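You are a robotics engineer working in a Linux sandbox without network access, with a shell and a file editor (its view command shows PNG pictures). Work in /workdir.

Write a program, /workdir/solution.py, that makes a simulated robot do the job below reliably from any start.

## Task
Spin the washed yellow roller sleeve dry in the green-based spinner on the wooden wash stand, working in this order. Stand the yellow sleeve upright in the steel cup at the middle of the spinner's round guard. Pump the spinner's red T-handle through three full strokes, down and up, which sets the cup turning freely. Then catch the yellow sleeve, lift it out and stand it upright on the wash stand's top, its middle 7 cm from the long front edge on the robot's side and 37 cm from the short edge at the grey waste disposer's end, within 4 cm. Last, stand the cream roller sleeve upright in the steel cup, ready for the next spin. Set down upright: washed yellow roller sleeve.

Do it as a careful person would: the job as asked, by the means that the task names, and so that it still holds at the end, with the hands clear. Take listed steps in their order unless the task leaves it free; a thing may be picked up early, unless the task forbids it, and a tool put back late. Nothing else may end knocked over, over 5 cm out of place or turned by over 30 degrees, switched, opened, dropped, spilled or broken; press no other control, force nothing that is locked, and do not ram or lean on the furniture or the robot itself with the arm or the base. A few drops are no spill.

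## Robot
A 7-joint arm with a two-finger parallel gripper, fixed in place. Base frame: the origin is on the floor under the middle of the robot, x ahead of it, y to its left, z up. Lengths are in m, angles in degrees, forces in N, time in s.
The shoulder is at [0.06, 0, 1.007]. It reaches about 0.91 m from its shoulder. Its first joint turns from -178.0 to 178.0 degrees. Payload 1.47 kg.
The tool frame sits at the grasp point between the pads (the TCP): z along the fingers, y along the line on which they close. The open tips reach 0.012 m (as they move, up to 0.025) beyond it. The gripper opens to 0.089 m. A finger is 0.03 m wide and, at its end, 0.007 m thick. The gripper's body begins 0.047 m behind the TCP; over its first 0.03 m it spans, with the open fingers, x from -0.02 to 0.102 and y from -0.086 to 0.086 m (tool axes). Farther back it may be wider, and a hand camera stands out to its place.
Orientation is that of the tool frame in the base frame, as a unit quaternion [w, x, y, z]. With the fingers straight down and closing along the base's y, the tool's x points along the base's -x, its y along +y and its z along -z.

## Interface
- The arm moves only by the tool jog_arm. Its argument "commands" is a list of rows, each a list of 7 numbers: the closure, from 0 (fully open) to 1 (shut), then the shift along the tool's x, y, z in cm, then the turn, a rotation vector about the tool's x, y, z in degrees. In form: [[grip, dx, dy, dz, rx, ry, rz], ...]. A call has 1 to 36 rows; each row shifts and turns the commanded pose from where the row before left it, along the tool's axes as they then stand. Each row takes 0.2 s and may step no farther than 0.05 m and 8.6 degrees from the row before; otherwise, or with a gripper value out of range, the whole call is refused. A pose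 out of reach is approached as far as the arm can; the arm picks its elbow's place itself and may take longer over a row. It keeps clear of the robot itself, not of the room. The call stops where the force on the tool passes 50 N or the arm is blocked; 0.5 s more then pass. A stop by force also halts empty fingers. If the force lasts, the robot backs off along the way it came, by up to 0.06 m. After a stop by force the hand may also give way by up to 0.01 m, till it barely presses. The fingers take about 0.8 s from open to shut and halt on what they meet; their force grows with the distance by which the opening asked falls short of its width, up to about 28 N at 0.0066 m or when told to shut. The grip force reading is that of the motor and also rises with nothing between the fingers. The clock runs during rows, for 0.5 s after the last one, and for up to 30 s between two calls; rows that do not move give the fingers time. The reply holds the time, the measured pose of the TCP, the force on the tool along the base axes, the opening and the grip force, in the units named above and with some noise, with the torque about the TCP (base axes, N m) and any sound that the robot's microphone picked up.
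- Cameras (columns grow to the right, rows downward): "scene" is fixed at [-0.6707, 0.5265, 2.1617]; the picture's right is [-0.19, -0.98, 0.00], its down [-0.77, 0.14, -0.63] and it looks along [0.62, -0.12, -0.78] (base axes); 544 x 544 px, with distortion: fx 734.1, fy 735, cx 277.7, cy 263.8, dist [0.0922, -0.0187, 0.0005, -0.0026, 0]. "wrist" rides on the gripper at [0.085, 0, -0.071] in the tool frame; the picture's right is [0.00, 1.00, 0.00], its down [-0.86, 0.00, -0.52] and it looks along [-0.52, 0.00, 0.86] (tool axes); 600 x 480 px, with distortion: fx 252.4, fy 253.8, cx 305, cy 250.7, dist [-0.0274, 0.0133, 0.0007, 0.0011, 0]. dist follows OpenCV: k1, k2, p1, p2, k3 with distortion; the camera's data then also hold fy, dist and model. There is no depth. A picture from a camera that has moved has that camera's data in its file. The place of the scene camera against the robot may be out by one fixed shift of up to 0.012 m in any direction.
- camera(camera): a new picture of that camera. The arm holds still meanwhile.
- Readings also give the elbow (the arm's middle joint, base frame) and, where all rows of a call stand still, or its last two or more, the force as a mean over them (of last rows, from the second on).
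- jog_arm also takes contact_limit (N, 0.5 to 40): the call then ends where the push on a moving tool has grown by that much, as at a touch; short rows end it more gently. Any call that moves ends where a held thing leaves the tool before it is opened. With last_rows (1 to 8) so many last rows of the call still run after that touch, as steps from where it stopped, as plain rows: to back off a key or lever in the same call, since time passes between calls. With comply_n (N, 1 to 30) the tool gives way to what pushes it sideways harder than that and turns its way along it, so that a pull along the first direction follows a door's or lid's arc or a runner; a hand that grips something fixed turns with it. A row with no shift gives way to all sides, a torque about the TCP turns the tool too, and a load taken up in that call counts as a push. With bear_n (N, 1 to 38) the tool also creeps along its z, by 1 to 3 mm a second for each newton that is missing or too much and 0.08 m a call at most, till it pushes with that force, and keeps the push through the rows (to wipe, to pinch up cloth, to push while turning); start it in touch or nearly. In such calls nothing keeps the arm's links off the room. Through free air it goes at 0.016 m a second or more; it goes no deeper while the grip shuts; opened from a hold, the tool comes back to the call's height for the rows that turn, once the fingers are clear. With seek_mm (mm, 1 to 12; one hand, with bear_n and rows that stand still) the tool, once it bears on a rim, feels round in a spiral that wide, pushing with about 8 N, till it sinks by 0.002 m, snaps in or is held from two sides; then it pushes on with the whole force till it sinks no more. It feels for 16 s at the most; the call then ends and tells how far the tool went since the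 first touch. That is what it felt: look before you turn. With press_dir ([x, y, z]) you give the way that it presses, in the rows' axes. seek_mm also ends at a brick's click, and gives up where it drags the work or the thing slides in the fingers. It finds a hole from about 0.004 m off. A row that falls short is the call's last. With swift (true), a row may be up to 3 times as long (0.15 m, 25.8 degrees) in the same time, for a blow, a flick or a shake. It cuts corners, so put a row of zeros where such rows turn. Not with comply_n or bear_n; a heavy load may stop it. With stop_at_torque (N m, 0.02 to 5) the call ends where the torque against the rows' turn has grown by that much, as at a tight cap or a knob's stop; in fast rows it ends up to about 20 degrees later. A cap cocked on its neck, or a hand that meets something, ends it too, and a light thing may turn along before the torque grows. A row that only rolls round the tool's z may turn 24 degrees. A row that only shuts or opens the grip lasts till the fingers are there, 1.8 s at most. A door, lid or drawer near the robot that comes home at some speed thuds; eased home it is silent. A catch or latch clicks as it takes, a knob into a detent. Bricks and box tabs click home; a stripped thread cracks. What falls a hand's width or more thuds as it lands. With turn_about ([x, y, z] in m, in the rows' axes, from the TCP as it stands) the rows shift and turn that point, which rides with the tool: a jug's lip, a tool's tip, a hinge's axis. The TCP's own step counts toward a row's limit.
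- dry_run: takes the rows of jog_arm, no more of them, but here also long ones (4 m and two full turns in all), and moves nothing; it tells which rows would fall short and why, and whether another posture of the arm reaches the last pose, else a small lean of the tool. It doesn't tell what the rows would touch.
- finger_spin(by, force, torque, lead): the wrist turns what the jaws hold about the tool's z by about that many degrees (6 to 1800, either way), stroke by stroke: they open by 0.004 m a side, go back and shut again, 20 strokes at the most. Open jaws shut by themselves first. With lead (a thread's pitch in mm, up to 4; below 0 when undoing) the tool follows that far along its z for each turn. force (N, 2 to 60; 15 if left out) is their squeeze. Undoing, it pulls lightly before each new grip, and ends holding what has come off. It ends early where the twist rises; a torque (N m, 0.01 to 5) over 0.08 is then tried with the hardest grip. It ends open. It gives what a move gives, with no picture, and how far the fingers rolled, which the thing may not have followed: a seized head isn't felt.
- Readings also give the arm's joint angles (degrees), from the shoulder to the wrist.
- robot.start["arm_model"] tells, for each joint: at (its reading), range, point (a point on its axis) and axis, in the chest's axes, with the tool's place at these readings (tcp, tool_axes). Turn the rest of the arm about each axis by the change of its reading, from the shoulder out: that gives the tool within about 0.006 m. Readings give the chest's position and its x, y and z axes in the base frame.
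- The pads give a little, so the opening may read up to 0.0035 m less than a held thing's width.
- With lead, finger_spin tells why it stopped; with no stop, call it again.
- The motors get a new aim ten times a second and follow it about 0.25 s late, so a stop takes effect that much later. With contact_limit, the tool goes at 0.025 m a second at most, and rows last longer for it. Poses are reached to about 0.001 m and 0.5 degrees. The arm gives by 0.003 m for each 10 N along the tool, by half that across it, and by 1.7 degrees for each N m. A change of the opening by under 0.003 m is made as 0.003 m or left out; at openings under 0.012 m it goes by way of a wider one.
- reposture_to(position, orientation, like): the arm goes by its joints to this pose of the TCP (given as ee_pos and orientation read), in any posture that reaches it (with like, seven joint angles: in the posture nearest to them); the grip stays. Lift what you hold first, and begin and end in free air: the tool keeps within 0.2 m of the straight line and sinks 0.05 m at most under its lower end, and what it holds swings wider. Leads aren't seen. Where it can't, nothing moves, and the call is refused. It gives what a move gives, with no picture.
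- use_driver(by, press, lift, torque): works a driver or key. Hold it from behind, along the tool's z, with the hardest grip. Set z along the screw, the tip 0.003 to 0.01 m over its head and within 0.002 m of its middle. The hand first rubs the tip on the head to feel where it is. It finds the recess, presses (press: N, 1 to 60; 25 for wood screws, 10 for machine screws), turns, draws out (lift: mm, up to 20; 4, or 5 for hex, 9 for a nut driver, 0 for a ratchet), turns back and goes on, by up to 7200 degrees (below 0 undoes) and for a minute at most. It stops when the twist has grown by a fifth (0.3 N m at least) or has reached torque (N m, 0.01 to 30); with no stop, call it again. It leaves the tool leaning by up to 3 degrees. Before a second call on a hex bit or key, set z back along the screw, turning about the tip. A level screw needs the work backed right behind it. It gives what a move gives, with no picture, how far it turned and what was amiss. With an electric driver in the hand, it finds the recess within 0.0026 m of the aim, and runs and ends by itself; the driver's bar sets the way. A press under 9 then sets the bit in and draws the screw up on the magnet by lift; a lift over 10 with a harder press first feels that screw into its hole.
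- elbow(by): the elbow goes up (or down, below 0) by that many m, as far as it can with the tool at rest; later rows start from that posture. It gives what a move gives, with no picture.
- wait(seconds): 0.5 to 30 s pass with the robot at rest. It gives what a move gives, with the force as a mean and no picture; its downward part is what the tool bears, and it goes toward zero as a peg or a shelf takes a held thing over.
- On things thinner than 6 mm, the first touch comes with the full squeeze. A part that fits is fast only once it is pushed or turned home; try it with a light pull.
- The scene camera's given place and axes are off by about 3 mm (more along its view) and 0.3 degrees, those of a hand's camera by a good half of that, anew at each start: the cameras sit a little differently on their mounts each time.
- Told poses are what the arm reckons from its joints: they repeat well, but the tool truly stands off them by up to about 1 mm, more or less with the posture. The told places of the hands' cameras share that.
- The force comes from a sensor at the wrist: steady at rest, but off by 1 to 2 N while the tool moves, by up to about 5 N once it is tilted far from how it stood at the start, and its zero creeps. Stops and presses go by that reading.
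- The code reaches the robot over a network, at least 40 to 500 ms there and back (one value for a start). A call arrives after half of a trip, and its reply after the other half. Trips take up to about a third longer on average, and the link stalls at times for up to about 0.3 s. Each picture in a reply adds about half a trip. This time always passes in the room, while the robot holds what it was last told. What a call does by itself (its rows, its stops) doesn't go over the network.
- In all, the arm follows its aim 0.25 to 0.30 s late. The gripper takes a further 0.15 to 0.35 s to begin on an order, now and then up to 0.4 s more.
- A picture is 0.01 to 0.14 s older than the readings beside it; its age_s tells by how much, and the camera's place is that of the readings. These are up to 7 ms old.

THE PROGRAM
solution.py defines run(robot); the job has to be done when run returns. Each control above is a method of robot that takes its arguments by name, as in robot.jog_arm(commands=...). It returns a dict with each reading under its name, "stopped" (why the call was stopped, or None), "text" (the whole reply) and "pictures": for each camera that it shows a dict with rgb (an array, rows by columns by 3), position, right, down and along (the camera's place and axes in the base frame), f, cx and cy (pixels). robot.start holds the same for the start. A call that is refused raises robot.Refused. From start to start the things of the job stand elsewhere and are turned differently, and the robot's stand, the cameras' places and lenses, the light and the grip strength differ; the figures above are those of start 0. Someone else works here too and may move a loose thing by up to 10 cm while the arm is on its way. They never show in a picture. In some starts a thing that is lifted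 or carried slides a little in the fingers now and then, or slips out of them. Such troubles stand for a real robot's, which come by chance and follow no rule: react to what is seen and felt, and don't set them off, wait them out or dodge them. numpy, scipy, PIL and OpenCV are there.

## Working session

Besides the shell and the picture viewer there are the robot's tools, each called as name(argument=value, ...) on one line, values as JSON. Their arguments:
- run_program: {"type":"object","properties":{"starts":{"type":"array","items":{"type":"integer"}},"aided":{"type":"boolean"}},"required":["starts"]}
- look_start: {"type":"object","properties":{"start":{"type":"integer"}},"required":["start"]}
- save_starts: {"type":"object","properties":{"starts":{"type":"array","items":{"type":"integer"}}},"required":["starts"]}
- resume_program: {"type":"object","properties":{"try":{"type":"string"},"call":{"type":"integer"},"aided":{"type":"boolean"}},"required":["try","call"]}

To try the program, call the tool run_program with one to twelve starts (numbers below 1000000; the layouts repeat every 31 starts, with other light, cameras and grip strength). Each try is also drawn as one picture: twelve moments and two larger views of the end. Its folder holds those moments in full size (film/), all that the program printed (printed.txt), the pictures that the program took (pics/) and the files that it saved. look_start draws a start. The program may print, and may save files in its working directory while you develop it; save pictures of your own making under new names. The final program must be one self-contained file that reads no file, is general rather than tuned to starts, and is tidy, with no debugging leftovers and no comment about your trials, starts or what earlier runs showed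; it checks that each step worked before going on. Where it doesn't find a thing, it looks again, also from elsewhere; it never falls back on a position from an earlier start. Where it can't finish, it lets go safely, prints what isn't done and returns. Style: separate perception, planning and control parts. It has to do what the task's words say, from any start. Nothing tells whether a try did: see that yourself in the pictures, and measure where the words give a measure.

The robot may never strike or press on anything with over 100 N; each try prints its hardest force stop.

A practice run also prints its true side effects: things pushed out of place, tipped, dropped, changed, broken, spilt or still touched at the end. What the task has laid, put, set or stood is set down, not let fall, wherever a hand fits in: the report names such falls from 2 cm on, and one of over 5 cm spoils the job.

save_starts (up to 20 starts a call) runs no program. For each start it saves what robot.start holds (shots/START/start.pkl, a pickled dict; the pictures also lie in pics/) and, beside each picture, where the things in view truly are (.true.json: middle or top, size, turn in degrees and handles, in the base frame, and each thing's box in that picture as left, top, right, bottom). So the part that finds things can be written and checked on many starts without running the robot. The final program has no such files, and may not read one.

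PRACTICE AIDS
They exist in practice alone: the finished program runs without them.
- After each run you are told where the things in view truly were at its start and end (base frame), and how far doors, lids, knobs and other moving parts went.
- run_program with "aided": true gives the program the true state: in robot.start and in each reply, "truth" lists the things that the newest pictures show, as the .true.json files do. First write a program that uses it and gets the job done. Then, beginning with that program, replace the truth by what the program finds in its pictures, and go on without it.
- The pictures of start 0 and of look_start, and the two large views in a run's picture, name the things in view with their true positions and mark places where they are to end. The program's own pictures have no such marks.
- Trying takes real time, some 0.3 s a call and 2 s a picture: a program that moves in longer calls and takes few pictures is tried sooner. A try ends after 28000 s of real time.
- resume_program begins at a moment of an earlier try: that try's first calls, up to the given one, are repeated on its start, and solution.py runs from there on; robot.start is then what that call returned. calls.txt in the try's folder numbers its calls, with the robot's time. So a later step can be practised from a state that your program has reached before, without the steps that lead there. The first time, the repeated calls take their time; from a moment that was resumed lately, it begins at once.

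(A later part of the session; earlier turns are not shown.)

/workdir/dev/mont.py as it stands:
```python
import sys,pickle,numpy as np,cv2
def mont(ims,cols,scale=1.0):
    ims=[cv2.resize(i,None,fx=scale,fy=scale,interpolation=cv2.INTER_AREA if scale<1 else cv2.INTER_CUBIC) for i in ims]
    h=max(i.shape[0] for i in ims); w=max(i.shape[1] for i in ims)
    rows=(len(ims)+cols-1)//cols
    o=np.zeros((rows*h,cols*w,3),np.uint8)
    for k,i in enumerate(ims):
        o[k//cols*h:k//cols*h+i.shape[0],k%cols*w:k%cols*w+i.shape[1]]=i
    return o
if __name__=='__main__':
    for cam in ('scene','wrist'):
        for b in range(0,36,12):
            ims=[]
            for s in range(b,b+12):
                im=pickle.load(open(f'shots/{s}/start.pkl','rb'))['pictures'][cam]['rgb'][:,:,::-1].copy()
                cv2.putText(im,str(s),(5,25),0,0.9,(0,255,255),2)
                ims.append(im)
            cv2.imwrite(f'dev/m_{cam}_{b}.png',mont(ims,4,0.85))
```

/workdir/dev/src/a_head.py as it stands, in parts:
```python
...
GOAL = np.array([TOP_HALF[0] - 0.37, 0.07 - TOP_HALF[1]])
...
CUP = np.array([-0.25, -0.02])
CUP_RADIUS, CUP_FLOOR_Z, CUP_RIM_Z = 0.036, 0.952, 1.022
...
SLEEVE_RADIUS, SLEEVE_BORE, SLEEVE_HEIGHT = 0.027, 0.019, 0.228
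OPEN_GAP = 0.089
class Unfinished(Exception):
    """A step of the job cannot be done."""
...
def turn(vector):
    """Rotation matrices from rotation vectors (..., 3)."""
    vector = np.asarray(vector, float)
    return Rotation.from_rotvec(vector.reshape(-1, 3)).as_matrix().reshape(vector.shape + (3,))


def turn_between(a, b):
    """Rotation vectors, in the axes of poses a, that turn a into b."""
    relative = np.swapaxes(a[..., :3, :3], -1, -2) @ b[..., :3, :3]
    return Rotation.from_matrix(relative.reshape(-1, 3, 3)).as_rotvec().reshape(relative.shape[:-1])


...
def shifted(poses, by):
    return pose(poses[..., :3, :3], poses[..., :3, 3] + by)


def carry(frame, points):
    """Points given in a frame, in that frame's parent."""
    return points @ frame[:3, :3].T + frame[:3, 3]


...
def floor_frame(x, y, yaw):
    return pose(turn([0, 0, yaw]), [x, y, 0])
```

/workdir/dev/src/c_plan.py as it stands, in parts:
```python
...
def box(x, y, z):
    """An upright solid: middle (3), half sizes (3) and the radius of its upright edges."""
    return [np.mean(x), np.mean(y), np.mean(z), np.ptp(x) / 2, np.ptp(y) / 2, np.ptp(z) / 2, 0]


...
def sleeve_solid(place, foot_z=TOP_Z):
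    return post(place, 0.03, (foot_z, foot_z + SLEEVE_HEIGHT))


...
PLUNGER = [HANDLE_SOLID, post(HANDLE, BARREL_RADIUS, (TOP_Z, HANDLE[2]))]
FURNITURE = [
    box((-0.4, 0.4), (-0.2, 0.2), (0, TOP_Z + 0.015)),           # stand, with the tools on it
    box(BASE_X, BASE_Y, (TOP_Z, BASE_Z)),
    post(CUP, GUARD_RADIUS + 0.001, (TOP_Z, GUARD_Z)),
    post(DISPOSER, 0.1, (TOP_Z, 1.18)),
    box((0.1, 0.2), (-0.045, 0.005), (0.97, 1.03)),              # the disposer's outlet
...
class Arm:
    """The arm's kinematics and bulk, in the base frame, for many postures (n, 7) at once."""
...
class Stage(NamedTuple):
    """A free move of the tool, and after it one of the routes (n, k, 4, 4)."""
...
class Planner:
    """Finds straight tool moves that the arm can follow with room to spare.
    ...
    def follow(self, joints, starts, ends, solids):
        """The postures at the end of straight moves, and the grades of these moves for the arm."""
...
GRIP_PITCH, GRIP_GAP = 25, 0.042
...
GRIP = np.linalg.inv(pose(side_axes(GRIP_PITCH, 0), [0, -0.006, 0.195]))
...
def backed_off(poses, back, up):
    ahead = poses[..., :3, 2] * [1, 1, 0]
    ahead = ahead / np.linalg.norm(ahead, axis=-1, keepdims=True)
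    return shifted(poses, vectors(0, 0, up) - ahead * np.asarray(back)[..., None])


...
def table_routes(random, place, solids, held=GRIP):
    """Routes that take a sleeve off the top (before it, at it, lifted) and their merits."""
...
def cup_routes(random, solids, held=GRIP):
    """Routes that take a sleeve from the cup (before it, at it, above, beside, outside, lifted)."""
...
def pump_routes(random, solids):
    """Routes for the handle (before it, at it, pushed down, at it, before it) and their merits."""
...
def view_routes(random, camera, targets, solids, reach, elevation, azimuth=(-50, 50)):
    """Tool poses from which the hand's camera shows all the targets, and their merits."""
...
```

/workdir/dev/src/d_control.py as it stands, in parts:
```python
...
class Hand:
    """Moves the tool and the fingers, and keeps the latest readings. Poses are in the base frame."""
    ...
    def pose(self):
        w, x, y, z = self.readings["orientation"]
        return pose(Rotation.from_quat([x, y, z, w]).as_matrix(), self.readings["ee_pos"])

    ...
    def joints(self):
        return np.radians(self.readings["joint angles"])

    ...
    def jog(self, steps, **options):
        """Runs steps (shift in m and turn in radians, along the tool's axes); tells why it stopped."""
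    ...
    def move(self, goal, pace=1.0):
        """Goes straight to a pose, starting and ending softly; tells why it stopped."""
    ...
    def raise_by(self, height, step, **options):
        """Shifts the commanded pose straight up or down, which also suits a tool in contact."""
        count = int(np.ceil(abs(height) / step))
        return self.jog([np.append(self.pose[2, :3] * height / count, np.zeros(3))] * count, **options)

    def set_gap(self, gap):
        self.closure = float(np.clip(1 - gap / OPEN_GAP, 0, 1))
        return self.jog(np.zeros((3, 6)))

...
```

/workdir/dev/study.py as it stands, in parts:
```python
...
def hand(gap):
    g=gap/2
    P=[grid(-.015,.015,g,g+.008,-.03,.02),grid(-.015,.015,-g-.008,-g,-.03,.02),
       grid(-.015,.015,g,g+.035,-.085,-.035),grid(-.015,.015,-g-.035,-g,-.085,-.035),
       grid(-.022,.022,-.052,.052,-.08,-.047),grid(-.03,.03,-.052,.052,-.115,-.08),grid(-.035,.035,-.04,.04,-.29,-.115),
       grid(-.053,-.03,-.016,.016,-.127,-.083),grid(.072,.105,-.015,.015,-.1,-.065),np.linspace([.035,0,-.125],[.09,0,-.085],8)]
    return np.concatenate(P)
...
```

```bash
cd /workdir/dev && cat src/d_control.py aided1.py common.py wire.py && ls . ../runs
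```

```text
# ======================================================================================
# Control
# ======================================================================================

class Hand:
    """Moves the tool and the fingers, and keeps the latest readings. Poses are in the base frame."""

    def __init__(self, robot):
        self.robot, self.readings = robot, robot.start
        self.closure = 0.0

    @property
    def pose(self):
        w, x, y, z = self.readings["orientation"]
        return pose(Rotation.from_quat([x, y, z, w]).as_matrix(), self.readings["ee_pos"])

    @property
    def joints(self):
        return np.radians(self.readings["joint angles"])

    @property
    def gap(self):
        return self.readings["finger_gap"]

    def jog(self, steps, **options):
        """Runs steps (shift in m and turn in radians, along the tool's axes); tells why it stopped."""
        rows = [[self.closure, *(100 * step[:3]).tolist(), *np.degrees(step[3:]).tolist()] for step in steps]
        for first in range(0, len(rows), 36):
            self.readings = self.robot.jog_arm(commands=rows[first:first + 36], **options)
            if self.readings["stopped"]:
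                break
        return self.readings["stopped"]

    def move(self, goal, pace=1.0):
        """Goes straight to a pose, starting and ending softly; tells why it stopped."""
        start = self.pose
        twist = turn_between(start, goal)
        size = max(np.linalg.norm(goal[:3, 3] - start[:3, 3]) / 0.04, np.linalg.norm(twist) / 0.14) / pace
        count = int(np.ceil(size)) + (2 if size > 0.3 else 0)
        speeds = np.minimum(np.minimum(np.arange(count), np.arange(count)[::-1]) * 0.5 + 0.3, 1)
        speeds = speeds if speeds.sum() >= size else np.insert(speeds, count // 2, 1)
        poses = blend(start, goal, np.append(0, np.cumsum(speeds)) / speeds.sum())
        shifts = np.einsum("nji,nj->ni", poses[:-1, :3, :3], np.diff(poses[:, :3, 3], axis=0))
        turns = twist * (speeds / speeds.sum())[:, None]
        return self.jog(np.vstack([np.hstack([shifts, turns]), np.zeros(6)]))

    def raise_by(self, height, step, **options):
        """Shifts the commanded pose straight up or down, which also suits a tool in contact."""
        count = int(np.ceil(abs(height) / step))
        return self.jog([np.append(self.pose[2, :3] * height / count, np.zeros(3))] * count, **options)

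    def set_gap(self, gap):
        self.closure = float(np.clip(1 - gap / OPEN_GAP, 0, 1))
        return self.jog(np.zeros((3, 6)))

    def picture(self, camera):
        return self.robot.camera(camera=camera)["pictures"][camera]


import pickle
np.set_printoptions(precision=4,suppress=True,linewidth=200)
NAMES={'yellow':'washed roller sleeve','cream':'roller sleeve'}
class Job:
    def __init__(s,robot):
        s.robot=robot;s.hand=Hand(robot);s.th={};s.rec=[];s.truth(robot.start);th=s.th
        yaw=np.radians(th['wash stand top']['yaw'] if 'wash stand top' in th else th['roller spinner cup']['yaw'])
        R=turn([0,0,yaw]);c=np.array(th['wash stand top']['top']) if 'wash stand top' in th else np.array(th['roller spinner plunger']['centre'])-R@[-.1,-.02,0]
        s.stand=floor_frame(c[0],c[1],yaw);s.inv=np.linalg.inv(s.stand);s.pl=Planner(Arm(robot.start),s.stand);s.rng=s.pl.random
        p=robot.start['pictures']['wrist'];s.cam=np.linalg.inv(s.hand.pose)@pose(np.array([p['right'],p['down'],p['along']]).T,p['position'])
    def truth(s,r):
        t=r.get('truth') or []
        if isinstance(t,dict): t=t.get('things',[])
        for x in t: s.th[x['name']]=x
        return [x['name'] for x in t]
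    def at(s,n): return carry(s.inv,np.array(s.th[NAMES[n]]['centre']))
    @property
    def tool(s): return s.inv@s.hand.pose
    def look(s,tag,cam='wrist'):
        r=s.robot.camera(camera=cam);seen=s.truth(r)
        p=dict(r['pictures'][cam]);p['rgb']=cv2.imencode('.png',p['rgb'])[1]
        s.rec.append(dict(tag=tag,cam=cam,pic=p,tool=s.hand.pose,gap=s.hand.gap,truth={k:s.th[k] for k in seen}))
        print('   look',tag,[(n,s.at(n).round(3).tolist(),s.th[NAMES[n]].get('tilt')) for n in NAMES if NAMES[n] in seen])
    def go(s,T,pace=1.0,tag=''):
        pred,g=s.pl.follow(s.hand.joints[None],s.tool[None],T[None],FURNITURE)
        st=s.hand.move(s.stand@T,pace);e=s.tool[:3,3]-T[:3,3]
        print('  %-8s t %.1f err %s %.1f dq %s g %.2f gap %.4f F %s %s'%(tag,s.hand.readings['clock'],(e*1000).round(1),np.degrees(np.linalg.norm(turn_between(s.tool,T))),np.degrees(s.hand.joints-pred[0]).round(),g[0],s.hand.gap,s.hand.readings['force'],st or ''))
        if np.linalg.norm(e)>0.01 and not st: raise Unfinished('off')
        return st
    def plan(s,st):
        steps=s.pl.plan(s.hand.joints,s.tool,st);print(' plan',s.pl.info,[len(w) for w,_ in steps]);return steps
    def view(s,tag,targets,solids,*a):
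        (way,route),=s.plan([Stage(*view_routes(s.rng,s.cam,np.array(targets),solids,*a),solids)])
        for T in way+[route[0]]: s.go(T,tag=tag)
        s.look(tag)
    def transfer(s,name,src_cup,dst_cup):
        other='cream' if name=='yellow' else 'yellow';fix=FURNITURE+PLUNGER
        rev=lambda r:(r[0][:,::-1],r[1])
        for attempt in range(4):
            sol=fix+[sleeve_solid(s.at(other)[:2])];P=s.at(name);O=s.at(other)
            a=Stage(*cup_routes(s.rng,sol),sol+[sleeve_solid(CUP,CUP_FLOOR_Z)]) if src_cup else Stage(*table_routes(s.rng,P[:2],sol),sol+[sleeve_solid(P[:2])])
            b=Stage(*rev(cup_routes(s.rng,sol) if dst_cup else table_routes(s.rng,GOAL,sol)),sol,GRIP)
            (w1,r1),(w2,r2)=s.plan([a,b])
            for T in w1+[r1[0]]: s.go(T,tag='to')
            s.look('before '+name);s.look('scene','scene')
            if np.linalg.norm((s.at(name)-P)[:2])>0.004 or np.linalg.norm((s.at(other)-O)[:2])>0.004: print('MOVED',s.at(name)-P,s.at(other)-O);continue
            if src_cup: r1=r1.copy();r1[:3]=shifted(r1[:3],[*(P[:2]-CUP),0])
            s.go(r1[1],0.5,'at');s.look('at '+name)
            if np.linalg.norm((s.at(name)-P)[:2])>0.004: print('MOVED late',s.at(name)-P);s.go(r1[0],0.5);continue
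            break
        s.hand.set_gap(GRIP_GAP);print('  gap',s.hand.gap,s.hand.readings['finger_force'],s.hand.readings['clock']);s.look('gripped '+name)
        path=list(r1[2:])+w2+list(r2[:-2]);prev=r1[1]
        for T in path:
            if np.allclose(T,prev): continue
            prev=T;st=s.go(T,0.6,'carry');s.look('carry '+name)
            print('      in hand',(s.at(name)-carry(s.tool@GRIP,np.array([0,0,SLEEVE_HEIGHT/2]))).round(4)*1000,s.hand.gap)
            if st or s.hand.gap<0.02:
                s.hand.jog(np.zeros((10,6)));s.look('lost');s.look('lost','scene');raise Unfinished('lost')
        off=s.at(name)-carry(s.tool@GRIP,np.array([0,0,SLEEVE_HEIGHT/2]))
        s.go(shifted(r2[-3],-off),0.5,'align')
        T=shifted(r2[-2],-off)
        if not dst_cup: s.go(shifted(T,[0,0,0.02]),0.6,'down')
        st=s.hand.raise_by(T[2,3]-s.tool[2,3]-0.005,0.005,contact_limit=2);print('  lower',st,(s.tool[:3,3]-T[:3,3])*1000,s.hand.readings['force'],s.hand.readings['clock'])
        s.look('seated '+name)
        if s.tool[2,3]-T[2,3]>0.02: raise Unfinished('rim')
        s.hand.set_gap(OPEN_GAP);print('  gap',s.hand.gap);s.look('released '+name)
        s.go(r2[-1],0.5,'back');s.look('after '+name)
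    def pump(s):
        sol=[sleeve_solid(s.at('cream')[:2]),sleeve_solid(CUP,CUP_FLOOR_Z)]
        (way,r),=s.plan([Stage(*pump_routes(s.rng,FURNITURE+sol),FURNITURE+PLUNGER+sol)])
        for T in way+[r[0]]: s.go(T,tag='to')
        s.look('before handle');s.go(r[1],0.5,'at');s.hand.set_gap(0);h=s.hand;print('  gap',h.gap,h.readings['finger_force'],h.readings['force'],r[1][:3,2]);z0=s.tool[2,3]
        for k in range(3):
            st=h.raise_by(-0.078,0.026);print('  down',st,s.tool[:3,3]-r[1][:3,3],h.readings['force'],h.readings['clock'])
            st=h.raise_by(-0.03,0.005,contact_limit=8);print('  down',st,s.tool[:3,3]-r[1][:3,3],h.readings['force'],h.readings['clock'])
            if k==0: s.look('pushed');print(s.th['roller spinner plunger']['now'])
            st=h.raise_by(z0-s.tool[2,3]+abs(h.readings['force'][2])*0.00025,0.03);print('  up',st,s.tool[:3,3]-r[1][:3,3],h.readings['force'],h.readings['clock'])
            if k!=1: s.look('risen');print(s.th['roller spinner plunger']['now'])
        h.set_gap(OPEN_GAP);s.go(r[-1],0.5,'back');s.look('after handle')
    def run(s):
        blind=FURNITURE+[box((-.4,.2),(-.2,.1),(.9,1.16))]
        zone=[(x,-.17,z) for x in(-.38,.08) for z in(.9,1.13)]+[(-.34,.07,1.04),(-.1,.03,1.14)]
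        s.view('over',zone,blind,(.35,.6),(35,65))
        sol=FURNITURE+PLUNGER+[sleeve_solid(s.at(n)[:2]) for n in NAMES]
        s.view('cup',[(x,y,z) for x in(-.345,-.09) for y in(-.11,.07) for z in (.94,1.1)],sol,(.25,.33),(45,70))
        az=np.degrees(np.arctan2(-s.rec[0]['pic']['along'] @ s.stand[:3,0],s.rec[0]['pic']['along']@s.stand[:3,1]))
        s.view('over2',[(*s.at(n)[:2],z) for n in NAMES for z in(.9,1.13)]+[(-.25,-.02,1.02)],sol,(.28,.4),(40,65))
        s.transfer('yellow',False,True);s.pump();s.transfer('yellow',True,False);s.transfer('cream',False,True)
def run(robot):
    j=Job(robot)
    try: j.run()
    except Unfinished as e: print('NOT DONE',e)
    finally: pickle.dump(dict(rec=j.rec,stand=j.stand),open('rec.pkl','wb'))
import json,pickle,numpy as np,cv2
def load(s):
    d=pickle.load(open(f'/workdir/shots/{s}/start.pkl','rb'))
    th={}
    for c in ('scene','wrist'):
        for t in json.load(open(f'/workdir/shots/{s}/pics/000_{c}.true.json'))['things']:
            th[t['name']]=t
    yawd=th['wash stand top']['yaw'] if 'wash stand top' in th else th['roller spinner cup']['yaw']
    yaw=np.radians(yawd)
    R=np.array([[np.cos(yaw),-np.sin(yaw),0],[np.sin(yaw),np.cos(yaw),0],[0,0,1]])
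    if 'wash stand top' in th: c=np.array(th['wash stand top']['top'])
    else: c=np.array(th['roller spinner plunger']['centre'])-R@[-0.1,-0.02,0.222]
    c=c.copy(); c[2]=0
    return d,th,R,c
def proj(p,P):
    P=np.asarray(P,float); q=P-p['position']
    x=q@p['right'];y=q@p['down'];z=q@p['along']
    x=x/z;y=y/z;r2=x*x+y*y;k1,k2,p1,p2,k3=p['dist']
    g=1+k1*r2+k2*r2*r2+k3*r2**3
    xd=x*g+2*p1*x*y+p2*(r2+2*x*x); yd=y*g+p1*(r2+2*y*y)+2*p2*x*y
    return np.stack([p['f']*xd+p['cx'],p['fy']*yd+p['cy']],-1)
def ray(p,uv):
    K=np.array([[p['f'],0,p['cx']],[0,p['fy'],p['cy']],[0,0,1]])
    n=cv2.undistortPoints(np.asarray(uv,float).reshape(-1,1,2),K,np.array(p['dist'],float)).reshape(-1,2)
    d=n[:,:1]*p['right']+n[:,1:]*p['down']+p['along']
    return d/np.linalg.norm(d,axis=1,keepdims=True)
from common import *
from mont import mont
import sys
def circ(cx,cy,z,r,n=48):
    a=np.linspace(0,2*np.pi,n+1);return np.stack([cx+r*np.cos(a),cy+r*np.sin(a),0*a+z],1)
def box(x0,x1,y0,y1,z0,z1):
    L=[]
    for z in (z0,z1): L.append(np.array([[x0,y0,z],[x1,y0,z],[x1,y1,z],[x0,y1,z],[x0,y0,z]]))
    for x in (x0,x1):
        for y in (y0,y1): L.append(np.array([[x,y,z0],[x,y,z1]]))
    return L
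def circy(x,y,z,r,n=24):
    a=np.linspace(0,2*np.pi,n+1);return np.stack([x+r*np.cos(a),y+0*a,z+r*np.sin(a)],1)
def model():
    M=box(-.4,.4,-.2,.2,.875,.9)
    M+=box(-.355,-.055,-.125,.105,.9,.935)
    M+=[circ(-.25,-.02,1.035,.092),circ(-.25,-.02,.935,.092),circ(-.25,-.02,1.015,.036),circ(-.25,-.02,.952,.036)]
    M+=[circy(-.1,-.065,1.143,.0125),circy(-.1,.025,1.143,.0125)]
    M+=box(-.37,-.03,-.055,.21,1.34,1.76)
    M+=[circ(.24,-.02,1.16,.075),circ(.24,-.02,1.07,.09),circ(.24,-.02,.97,.09)]+box(.14,.34,-.12,.08,.9,.906)
    return M
def draw(p,R,c,M,sc=2,col=(0,255,255)):
    im=cv2.resize(p['rgb'][:,:,::-1],None,fx=sc,fy=sc,interpolation=cv2.INTER_CUBIC)
    for L in M:
        L=np.concatenate([np.linspace(a,b,6) for a,b in zip(L[:-1],L[1:])])
        P=L@R.T+c
        q=(P-p['position']); z=q@p['along']
        ok=(z>0.02)&(np.linalg.norm(q,axis=1)<z*2.2)
        uv=(proj(p,P)+0.5)*sc-0.5
        for i in range(len(uv)-1):
            if ok[i] and ok[i+1]: cv2.line(im,tuple((uv[i]*16).astype(int)),tuple((uv[i+1]*16).astype(int)),col,1,cv2.LINE_AA,4)
    return im
if __name__=='__main__':
    ims=[]
    for s in map(int,sys.argv[1:]):
        d,th,R,c=load(s)
        ims.append(draw(d['pictures']['scene'],R,c,model(),1.7))
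    cv2.imwrite('o.png',mont(ims,2))
.:
aided1.py
an1.py
armviz.py
common.py
e1.py
e2.py
e3.py
exp_base.py
hand.py
kin.py
m_scene_0.png
m_scene_12.png
m_scene_24.png
m_wrist_0.png
m_wrist_12.png
m_wrist_24.png
mk.sh
mont.py
o.png
o1.png
o1.txt
o2.txt
pics.py
plan0.py
rect.py
src
study.py
t1.py
t2.py
tab.py
tplan.py
tplan2.py
tplan3.py
tplan4.py
tri.py
wire.py
z1.py
z2.py
z3.py
z4.py

../runs:
002_start1
004_start1
005_start1
006_start1
007_start1
008_start1
009_start1
010_start1
011_start1
012_start1
013_start2
013_start5
```

```bash
cd /workdir/runs && grep -n -E "down|up |gap|pushed|risen|^[0-9.-]+$" 013_start5/printed.txt | sed -n 1,80p | cut -c1-220; cat 013_start5/calls.txt | sed -n 30,60p | cut -c1-200
```

```text
2:  over     t 2.8 err [0.3 0.1 0.3] 0.2 dq [-1.  1. -0. -0.  1.  0. -0.] g 1.00 gap 0.0888 F [0.0, -0.2, 0.4] 
5:  cup      t 5.5 err [-0.4 -0.6  0. ] 0.3 dq [ 2. -0. -0.  0. -1. -0.  1.] g 1.00 gap 0.0888 F [0.3, -0.2, 0.0] 
6:  cup      t 7.9 err [-0.7 -0.3 -1. ] 0.6 dq [-1.  0.  1. -0.  1. -0. -1.] g 1.00 gap 0.0888 F [-0.1, 0.0, 0.1] 
7:   look cup [('yellow', [-0.021, -0.139, 1.014], 0), ('cream', [-0.314, -0.173, 1.014], 0)]
9:  over2    t 9.9 err [ 0.3 -0.   0.1] 0.4 dq [-0. -0.  0.  0. -0. -0.  0.] g 1.00 gap 0.0888 F [0.2, -0.2, 0.0] 
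12:  to       t 13.7 err [-0.5 -0.3 -0.2] 0.3 dq [ 1.  0. -0. -0. -1.  1.  1.] g 1.00 gap 0.0888 F [-0.2, -0.1, -0.1] 
15:  at       t 16.2 err [-0.3  0.3  0.2] 0.4 dq [ 0.  0. -1. -0. -0. -0.  0.] g 1.00 gap 0.0888 F [-0.1, -0.4, -0.2] 
17:  gap 0.0428 3.2 18.1
19:  carry    t 20.9 err [-0.5  0.7 -0.9] 0.2 dq [-0.  0.  0.  0.  0. -0.  0.] g 1.00 gap 0.0428 F [-0.1, -0.2, -0.8] 
22:  carry    t 23.8 err [-0.2 -0.1 -0.5] 0.5 dq [-0.  0.  0. -0.  0.  0. -1.] g 1.00 gap 0.0428 F [-0.1, -0.4, -0.5] 
25:  carry    t 26.2 err [0.4 0.  0.3] 0.1 dq [-0. -0.  0.  0.  0. -0. -0.] g 1.00 gap 0.0428 F [0.0, -0.2, -0.7] 
28:  carry    t 28.0 err [-0.6  0.1  0.4] 0.2 dq [-0.  0.  0. -0. -0. -0.  0.] g 1.00 gap 0.0428 F [0.0, -0.3, -0.7] 
31:  align    t 29.1 err [-0.  -0.5 -0.5] 0.1 dq [-0. -0.  0.  0. -0. -0.  0.] g 1.00 gap 0.0428 F [0.1, -0.2, -0.4] 
34:  gap 0.0888
36:  back     t 38.6 err [ 0.  -0.4 -0.1] 0.1 dq [ 0. -0. -0.  0. -0.  0.  0.] g 1.00 gap 0.0888 F [0.1, -0.4, 0.1] 
39:  to       t 41.3 err [0.5 0.4 0.7] 0.3 dq [-0.  0.  0. -0.  1. -0. -1.] g 1.00 gap 0.0888 F [0.0, -0.4, 0.0] 
41:  at       t 43.5 err [-0.   0.3  0. ] 0.3 dq [-1.  0.  1.  0. -0. -0.  0.] g 1.00 gap 0.0888 F [0.4, -0.2, 0.2] 
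42:  gap 0.026 27.5 [0.1, -0.4, 0.2] [ 0.0312  0.7188 -0.6945]
43:  down None [ 0.0001  0.0002 -0.0658] [-0.1, -6.2, 13.5] 46.9
44:  down stopped in row 5: the force on the tool changed by as much as was asked; the commanded pose now lies on the row's line, as far along as the tool got [ 0.0002  0.0001 -0.0656] [-2.6, -7.1, 13.3] 48.6
45:   look pushed [('yellow', [-0.25, -0.021, 1.066], 0), ('cream', [-0.314, -0.173, 1.014], 0)]
46:0.064
47:  up None [ 0.0002 -0.0001 -0.0051] [-2.9, -5.6, 4.3] 49.9
48:   look risen [('yellow', [-0.25, -0.02, 1.066], 0), ('cream', [-0.314, -0.173, 1.014], 0)]
49:0.0039
50:  down None [ 0.0003 -0.0003 -0.073 ] [-3.5, -7.2, 14.5] 51.3
51:  down stopped in row 4: the force on the tool changed by as much as was asked; the commanded pose now lies on the row's line, as far along as the tool got [ 0.0003 -0.0003 -0.0666] [-2.3, -6.2, 13.0] 52.6
52:  up None [ 0.0001 -0.0003 -0.0051] [-2.7, -6.3, 4.1] 53.8
53:  down None [ 0.0001 -0.0003 -0.0732] [-5.1, -9.8, 14.2] 55.1
54:  down stopped in row 4: the force on the tool changed by as much as was asked; the commanded pose now lies on the row's line, as far along as the tool got [ 0.0001 -0.0006 -0.0666] [-3.0, -7.1, 13.0] 56.5
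55:  up None [ 0.0001 -0.0006 -0.0055] [-3.2, -5.7, 4.0] 57.7
56:   look risen [('yellow', [-0.25, -0.021, 1.066], 0), ('cream', [-0.314, -0.173, 1.014], 0)]
57:0.002
58:  back     t 62.7 err [ 0.2  2.7 -4.1] 0.3 dq [-0.  1. -0.  0.  0. -1. -0.] g 1.00 gap 0.0888 F [0.2, -0.4, -0.1] 
61:  to       t 67.6 err [-0.1  0.1 -0.2] 0.3 dq [ 0.  0.  0. -0. -0.  0.  0.] g 1.00 gap 0.0888 F [0.5, -0.1, 0.2] 
62:  to       t 71.2 err [-0.4  1.1  1.4] 0.3 dq [ 1.  0. -1. -0. -1. -0.  1.] g 1.00 gap 0.0888 F [0.0, -0.1, 0.0] 
65:  at       t 73.9 err [-0.1  0.3 -0.1] 0.2 dq [-0.  0. -0. -0. -1.  0.  1.] g 1.00 gap 0.0888 F [0.0, -0.2, 0.2] 
67:  gap 0.0428 2.7 76.1
69:  carry    t 78.2 err [-0.6  0.1 -1.1] 0.1 dq [-0.  0.  0.  0. -1. -0.  1.] g 1.00 gap 0.0428 F [-0.1, -0.1, -0.4] 
72:  carry    t 80.0 err [0.3 0.6 0.5] 0.4 dq [ 0.  0. -0. -0.  0.  1. -0.] g 1.00 gap 0.0428 F [0.0, -0.2, -0.5] 
75:  carry    t 82.3 err [ 0.3 -0.2 -0.6] 0.4 dq [-1. -0.  1.  0.  2. -0. -1.] g 1.00 gap 0.0428 F [0.3, -0.3, -0.4] 
78:  carry    t 85.9 err [-0.4  0.4  0.6] 0.2 dq [ 1.  0. -0. -0. -1. -0.  1.] g 1.00 gap 0.0428 F [0.1, -0.2, -0.6] 
81:  align    t 87.0 err [-0.6  0.1 -0.5] 0.2 dq [-0. -0. -0.  0. -0. -0.  0.] g 1.00 gap 0.0428 F [-0.1, -0.3, -0.3] 
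82:  down     t 89.5 err [ 0.4 -0.7  0.5] 0.4 dq [ 1. -0. -0.  0.  2.  0. -2.] g 1.00 gap 0.0424 F [0.2, -0.3, -0.5] 
85:  gap 0.0888
87:  back     t 96.1 err [-0.3 -0.5  0.3] 0.3 dq [-1. -0.  1.  0.  1. -0. -0.] g 0.99 gap 0.0888 F [-0.2, -0.5, 0.0] 
90:  to       t 99.9 err [-0.1  0.   0.3] 0.3 dq [ 1.  0. -1. -0. -2.  0.  1.] g 1.00 gap 0.0888 F [0.0, -0.1, 0.0] 
93:  at       t 102.4 err [ 0.1  0.3 -0.1] 0.3 dq [-1. -0.  1.  0.  0. -1. -0.] g 1.00 gap 0.0888 F [-0.3, -0.2, -0.1] 
95:  gap 0.0432 3.7 104.3
97:  carry    t 107.1 err [-0.7  0.6 -0.6] 0.3 dq [-3.  0.  3.  0.  5. -1. -4.] g 1.00 gap 0.0432 F [-0.3, -0.2, -0.5] 
100:  carry    t 109.8 err [-0.1 -0.5 -0.2] 0.3 dq [ 0.  0.  0. -0. -1.  0.  1.] g 1.00 gap 0.0432 F [-0.1, -0.5, -0.5] 
103:  carry    t 112.2 err [-0.3 -0.3 -0.5] 0.3 dq [ 1.  0. -1.  0. -0. -0. -0.] g 1.00 gap 0.0432 F [0.0, -0.3, -0.6] 
106:  carry    t 113.9 err [0.5 0.9 0.5] 0.3 dq [ 1.  0. -0. -0.  1. -0. -1.] g 1.00 gap 0.0432 F [0.1, -0.4, -0.7] 
109:  align    t 115.1 err [-0.2 -0.6  0.3] 0.5 dq [-0.  0.  0. -0. -0.  1.  0.] g 1.00 gap 0.0432 F [-0.3, -0.2, -0.4] 
30 41.3 s jog_arm
31 41.4 s camera
32 43.5 s jog_arm
33 45.7 s jog_arm
34 46.9 s jog_arm
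35 48.6 s jog_arm
36 48.6 s camera
37 49.9 s jog_arm
38 50.0 s camera
39 51.3 s jog_arm
40 52.6 s jog_arm
41 53.8 s jog_arm
42 55.1 s jog_arm
43 56.5 s jog_arm
44 57.7 s jog_arm
45 57.7 s camera
46 60.6 s jog_arm
47 62.7 s jog_arm
48 62.8 s camera
49 67.6 s jog_arm
50 71.2 s jog_arm
51 71.3 s camera
52 71.4 s camera
53 73.9 s jog_arm
54 74.0 s camera
55 76.1 s jog_arm
56 76.2 s camera
57 78.2 s jog_arm
58 78.3 s camera
59 80.0 s jog_arm
60 80.1 s camera
```

```bash
cd /workdir/dev && cat > aided2.py <<'EOF'

import pickle
np.set_printoptions(precision=4,suppress=True,linewidth=200)
NAMES={'yellow':'washed roller sleeve','cream':'roller sleeve'}
class Lost(Exception): pass
class Job:
    def __init__(s,robot):
        s.robot=robot;s.hand=Hand(robot);s.th={};s.rec=[];s.truth(robot.start);th=s.th
        yaw=np.radians(th['wash stand top']['yaw'] if 'wash stand top' in th else th['roller spinner cup']['yaw'])
        R=turn([0,0,yaw]);c=np.array(th['wash stand top']['top']) if 'wash stand top' in th else np.array(th['roller spinner plunger']['centre'])-R@[-.1,-.02,0]
        s.stand=floor_frame(c[0],c[1],yaw);s.inv=np.linalg.inv(s.stand);s.pl=Planner(Arm(robot.start),s.stand);s.rng=s.pl.random
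        p=robot.start['pictures']['wrist'];s.cam=np.linalg.inv(s.hand.pose)@pose(np.array([p['right'],p['down'],p['along']]).T,p['position'])
        s.held=None;s.last={}
    def truth(s,r):
        t=r.get('truth') or []
        if isinstance(t,dict): t=t.get('things',[])
        for x in t: s.th[x['name']]=x
        return [x['name'] for x in t]
    def at(s,n): return carry(s.inv,np.array(s.th[NAMES[n]]['centre']))
    @property
    def tool(s): return s.inv@s.hand.pose
    def watch(s):
        seen=s.truth(s.hand.readings)
        for n in NAMES:
            if NAMES[n] in s.th and n!=s.held:
                if n in s.last and np.linalg.norm(s.last[n]-s.at(n))>0.003: print('   !!MOVED',n,s.last[n],s.at(n),s.th[NAMES[n]].get('tilt'),s.hand.readings['clock'])
                s.last[n]=s.at(n)
        if s.held: s.last.pop(s.held,None)
    def inhand(s):
        if not s.held: return ''
        return 'inhand %s tilt %s'%((s.at(s.held)-carry(s.tool@GRIP,np.array([0,0,SLEEVE_HEIGHT/2]))).round(4)*1000,s.th[NAMES[s.held]].get('tilt'))
    def look(s,tag,cam='wrist'):
        r=s.robot.camera(camera=cam);seen=s.truth(r)
        p=dict(r['pictures'][cam]);p['rgb']=cv2.imencode('.png',p['rgb'])[1]
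        s.rec.append(dict(tag=tag,cam=cam,pic=p,tool=s.hand.pose,gap=s.hand.gap,truth={k:s.th[k] for k in seen}))
        print('   look',tag,[(n,s.at(n).round(3).tolist(),s.th[NAMES[n]].get('tilt')) for n in NAMES if NAMES[n] in seen],s.inhand())
    def go(s,T,pace=1.0,tag=''):
        for k in range(4):
            pred,g=s.pl.follow(s.hand.joints[None],s.tool[None],T[None],FURNITURE)
            st=s.hand.move(s.stand@T,pace);e=s.tool[:3,3]-T[:3,3];s.watch()
            print('  %-8s t %.1f err %s %.1f dq %.0f g %.2f gap %.4f ff %.1f F %s %s %s %s'%(tag,s.hand.readings['clock'],(e*1000).round(1),np.degrees(np.linalg.norm(turn_between(s.tool,T))),np.abs(np.degrees(s.hand.joints-pred[0])).max(),g[0],s.hand.gap,s.hand.readings['finger_force'],s.hand.readings['force'],s.inhand(),'!!STOP '+st if st else '',s.hand.readings.get('sound','')))
            if st and 'left the tool' in st:
                print(s.hand.readings['text'][:600]);s.look('left');s.hand.jog(np.zeros((5,6)));s.look('left2');s.look('left2','scene')
                print('   after stop gap',s.hand.gap,s.hand.readings['finger_force'],s.hand.readings['force'])
                if s.held and np.linalg.norm(s.at(s.held)-carry(s.tool@GRIP,np.array([0,0,SLEEVE_HEIGHT/2])))>0.03: raise Lost()
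                continue
            if st: raise Unfinished(st)
            if np.linalg.norm(e)>0.01: raise Unfinished('off')
            return
    def plan(s,st):
        steps=s.pl.plan(s.hand.joints,s.tool,st);print(' plan',s.pl.info,[len(w) for w,_ in steps]);return steps
    def view(s,tag,targets,solids,*a):
        (way,route),=s.plan([Stage(*view_routes(s.rng,s.cam,np.array(targets),solids,*a),solids)])
        for T in way+[route[0]]: s.go(T,tag=tag)
        s.look(tag)
    def transfer(s,name,src_cup,dst_cup):
        other='cream' if name=='yellow' else 'yellow';fix=FURNITURE+PLUNGER
        rev=lambda r:(r[0][:,::-1],r[1])
        for attempt in range(4):
            sol=fix+[sleeve_solid(s.at(other)[:2])];P=s.at(name);O=s.at(other)
            a=Stage(*cup_routes(s.rng,sol),sol+[sleeve_solid(CUP,CUP_FLOOR_Z)]) if src_cup else Stage(*table_routes(s.rng,P[:2],sol),sol+[sleeve_solid(P[:2])])
            b=Stage(*rev(cup_routes(s.rng,sol) if dst_cup else table_routes(s.rng,GOAL,sol)),sol,GRIP)
            (w1,r1),(w2,r2)=s.plan([a,b])
            for T in w1+[r1[0]]: s.go(T,tag='to')
            s.look('before '+name)
            if NAMES[name] not in s.rec[-1]['truth'] : s.look('scene','scene')
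            if np.linalg.norm((s.at(name)-P)[:2])>0.004 or np.linalg.norm((s.at(other)-O)[:2])>0.004: print('!!MOVED',s.at(name)-P,s.at(other)-O);continue
            if src_cup: r1=r1.copy();r1[:3]=shifted(r1[:3],[*(P[:2]-CUP),0])
            s.go(r1[1],0.5,'at');s.look('at '+name)
            if np.linalg.norm((s.at(name)-P)[:2])>0.004: print('!!MOVED late',s.at(name)-P);s.go(r1[0],0.5);continue
            break
        s.held=name
        s.hand.set_gap(GRIP_GAP);print('  gap',s.hand.gap,s.hand.readings['finger_force'],s.hand.readings['clock']);s.look('gripped '+name)
        path=list(r1[2:])+w2+list(r2[:-2]);prev=r1[1]
        for k,T in enumerate(path):
            if np.allclose(T,prev): continue
            prev=T;s.go(T,0.6,'carry')
            if k in(0,len(path)-1): s.look('carry '+name)
        off=s.at(name)-carry(s.tool@GRIP,np.array([0,0,SLEEVE_HEIGHT/2]))
        T=shifted(r2[-2],-off)
        if not dst_cup: s.go(shifted(T,[0,0,0.02]),0.6,'down')
        else: s.go(shifted(r2[-3],-off),0.5,'align')
        offs=[(0,0)]+[(r*np.cos(a),r*np.sin(a)) for r,n in((.0025,6),(.005,12)) for a in np.arange(n)*2*np.pi/n]
        for d in offs:
            if d!=(0,0):
                s.hand.raise_by(0.008,0.008);Q=shifted(T,[*d,0]);Q[2,3]=s.tool[2,3];s.go(Q,0.5,'peck')
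            s.hand.jog(np.zeros((3,6)));F0=np.array(s.hand.readings['force']);T0=np.array(s.hand.readings['wrist_torque'])
            st=s.hand.raise_by(T[2,3]-s.tool[2,3]-0.01,0.005,contact_limit=2);s.watch()
            print('  lower',(st or '')[:60],(s.tool[:3,3]-T[:3,3])*1000,s.hand.readings['clock'],s.inhand(),'F',(s.hand.readings['force']-F0)@s.stand[:3,:3],'T',(s.hand.readings['wrist_torque']-T0)@s.stand[:3,:3])
            if s.tool[2,3]-T[2,3]<0.02: break
            s.hand.raise_by(-0.001,0.001);s.hand.jog(np.zeros((4,6)))
            print('  !!RIM',s.at(name)[:2]-CUP,'F',(s.hand.readings['force']-F0)@s.stand[:3,:3],'T',(s.hand.readings['wrist_torque']-T0)@s.stand[:3,:3])
        else: raise Unfinished('rim')
        s.look('seated '+name)
        s.hand.set_gap(OPEN_GAP);s.held=None;print('  gap',s.hand.gap)
        s.go(r2[-1],0.5,'back');s.look('after '+name)
    def tr(s,name,src_cup,dst_cup):
        for k in range(3):
            try: return s.transfer(name,src_cup,dst_cup)
            except Lost:
                s.held=None;print('!!LOST',s.th[NAMES[name]],s.at(name))
                s.hand.set_gap(OPEN_GAP);s.go(backed_off(s.tool,0.07,0.01),0.5,'back');s.look('lost');s.look('lost','scene');print('!!LOST',s.th[NAMES[name]],s.at(name))
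                if (s.th[NAMES[name]].get('tilt') or 0)>10: raise Unfinished('fell')
                src_cup=np.linalg.norm(s.at(name)[:2]-CUP)<0.01
                if src_cup and dst_cup: return
    def pump(s):
        sol=[sleeve_solid(s.at('cream')[:2]),sleeve_solid(CUP,CUP_FLOOR_Z)]
        (way,r),=s.plan([Stage(*pump_routes(s.rng,FURNITURE+sol),FURNITURE+PLUNGER+sol)])
        for T in way+[r[0]]: s.go(T,tag='to')
        s.look('before handle');s.go(r[1],0.5,'at');s.hand.set_gap(0);h=s.hand;print('  gap',h.gap,h.readings['finger_force'],h.readings['force'],r[1][:3,2]);z0=s.tool[2,3]
        def step(d,tag):
            n=int(np.ceil(abs(d)/0.025));st=h.jog([np.append(h.pose[2,:3]*d/n,np.zeros(3))]*n+[np.zeros(6)]*2);s.truth(h.readings)
            print('  ',tag,'cmd %.1f'%((cmd+d)*1000),st,(s.tool[:3,3]-r[1][:3,3])*1000,h.readings['force'],h.readings['clock'],s.th['roller spinner plunger']['now'],h.gap);return cmd+d
        cmd=0
        cmd=step(-0.08,'down')
        for k in range(10):
            z=s.tool[2,3];d=max(0.005,0.08-(z0-z));cmd=step(-d,'more')
            if z-s.tool[2,3]<0.4*d: break
        depth=cmd;s.look('pushed')
        for k in range(3):
            if k: cmd=step(depth,'down')
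            cmd=step(-depth,'up')
        h.set_gap(OPEN_GAP);s.go(r[-1],0.5,'back');s.look('after handle')
    def run(s):
        blind=FURNITURE+[box((-.4,.2),(-.2,.1),(.9,1.16))]
        zone=[(x,-.17,z) for x in(-.38,.08) for z in(.9,1.13)]+[(-.34,.07,1.04),(-.1,.03,1.14)]
        s.view('over',zone,blind,(.35,.6),(35,65))
        sol=FURNITURE+PLUNGER+[sleeve_solid(s.at(n)[:2]) for n in NAMES]
        s.view('cup',[(x,y,z) for x in(-.345,-.09) for y in(-.11,.07) for z in (.94,1.1)],sol,(.25,.33),(45,70))
        s.view('over2',[(*s.at(n)[:2],z) for n in NAMES for z in(.9,1.13)]+[(-.25,-.02,1.02)],sol,(.28,.4),(40,65))
        s.tr('yellow',False,True);s.pump();s.tr('yellow',True,False);s.tr('cream',False,True)
        print('DONE')
def run(robot):
    j=Job(robot)
    try: j.run()
    except Unfinished as e: print('NOT DONE',e)
    finally: pickle.dump(dict(rec=j.rec,stand=j.stand),open('rec.pkl','wb'))
EOF
cat src/a_head.py src/c_plan.py src/d_control.py aided2.py > ../solution.py; df -h /workdir | tail -1; du -sh ../runs
```

```text
/dev/vda        252G  1.7G   80G   3% /
150M	../runs
```

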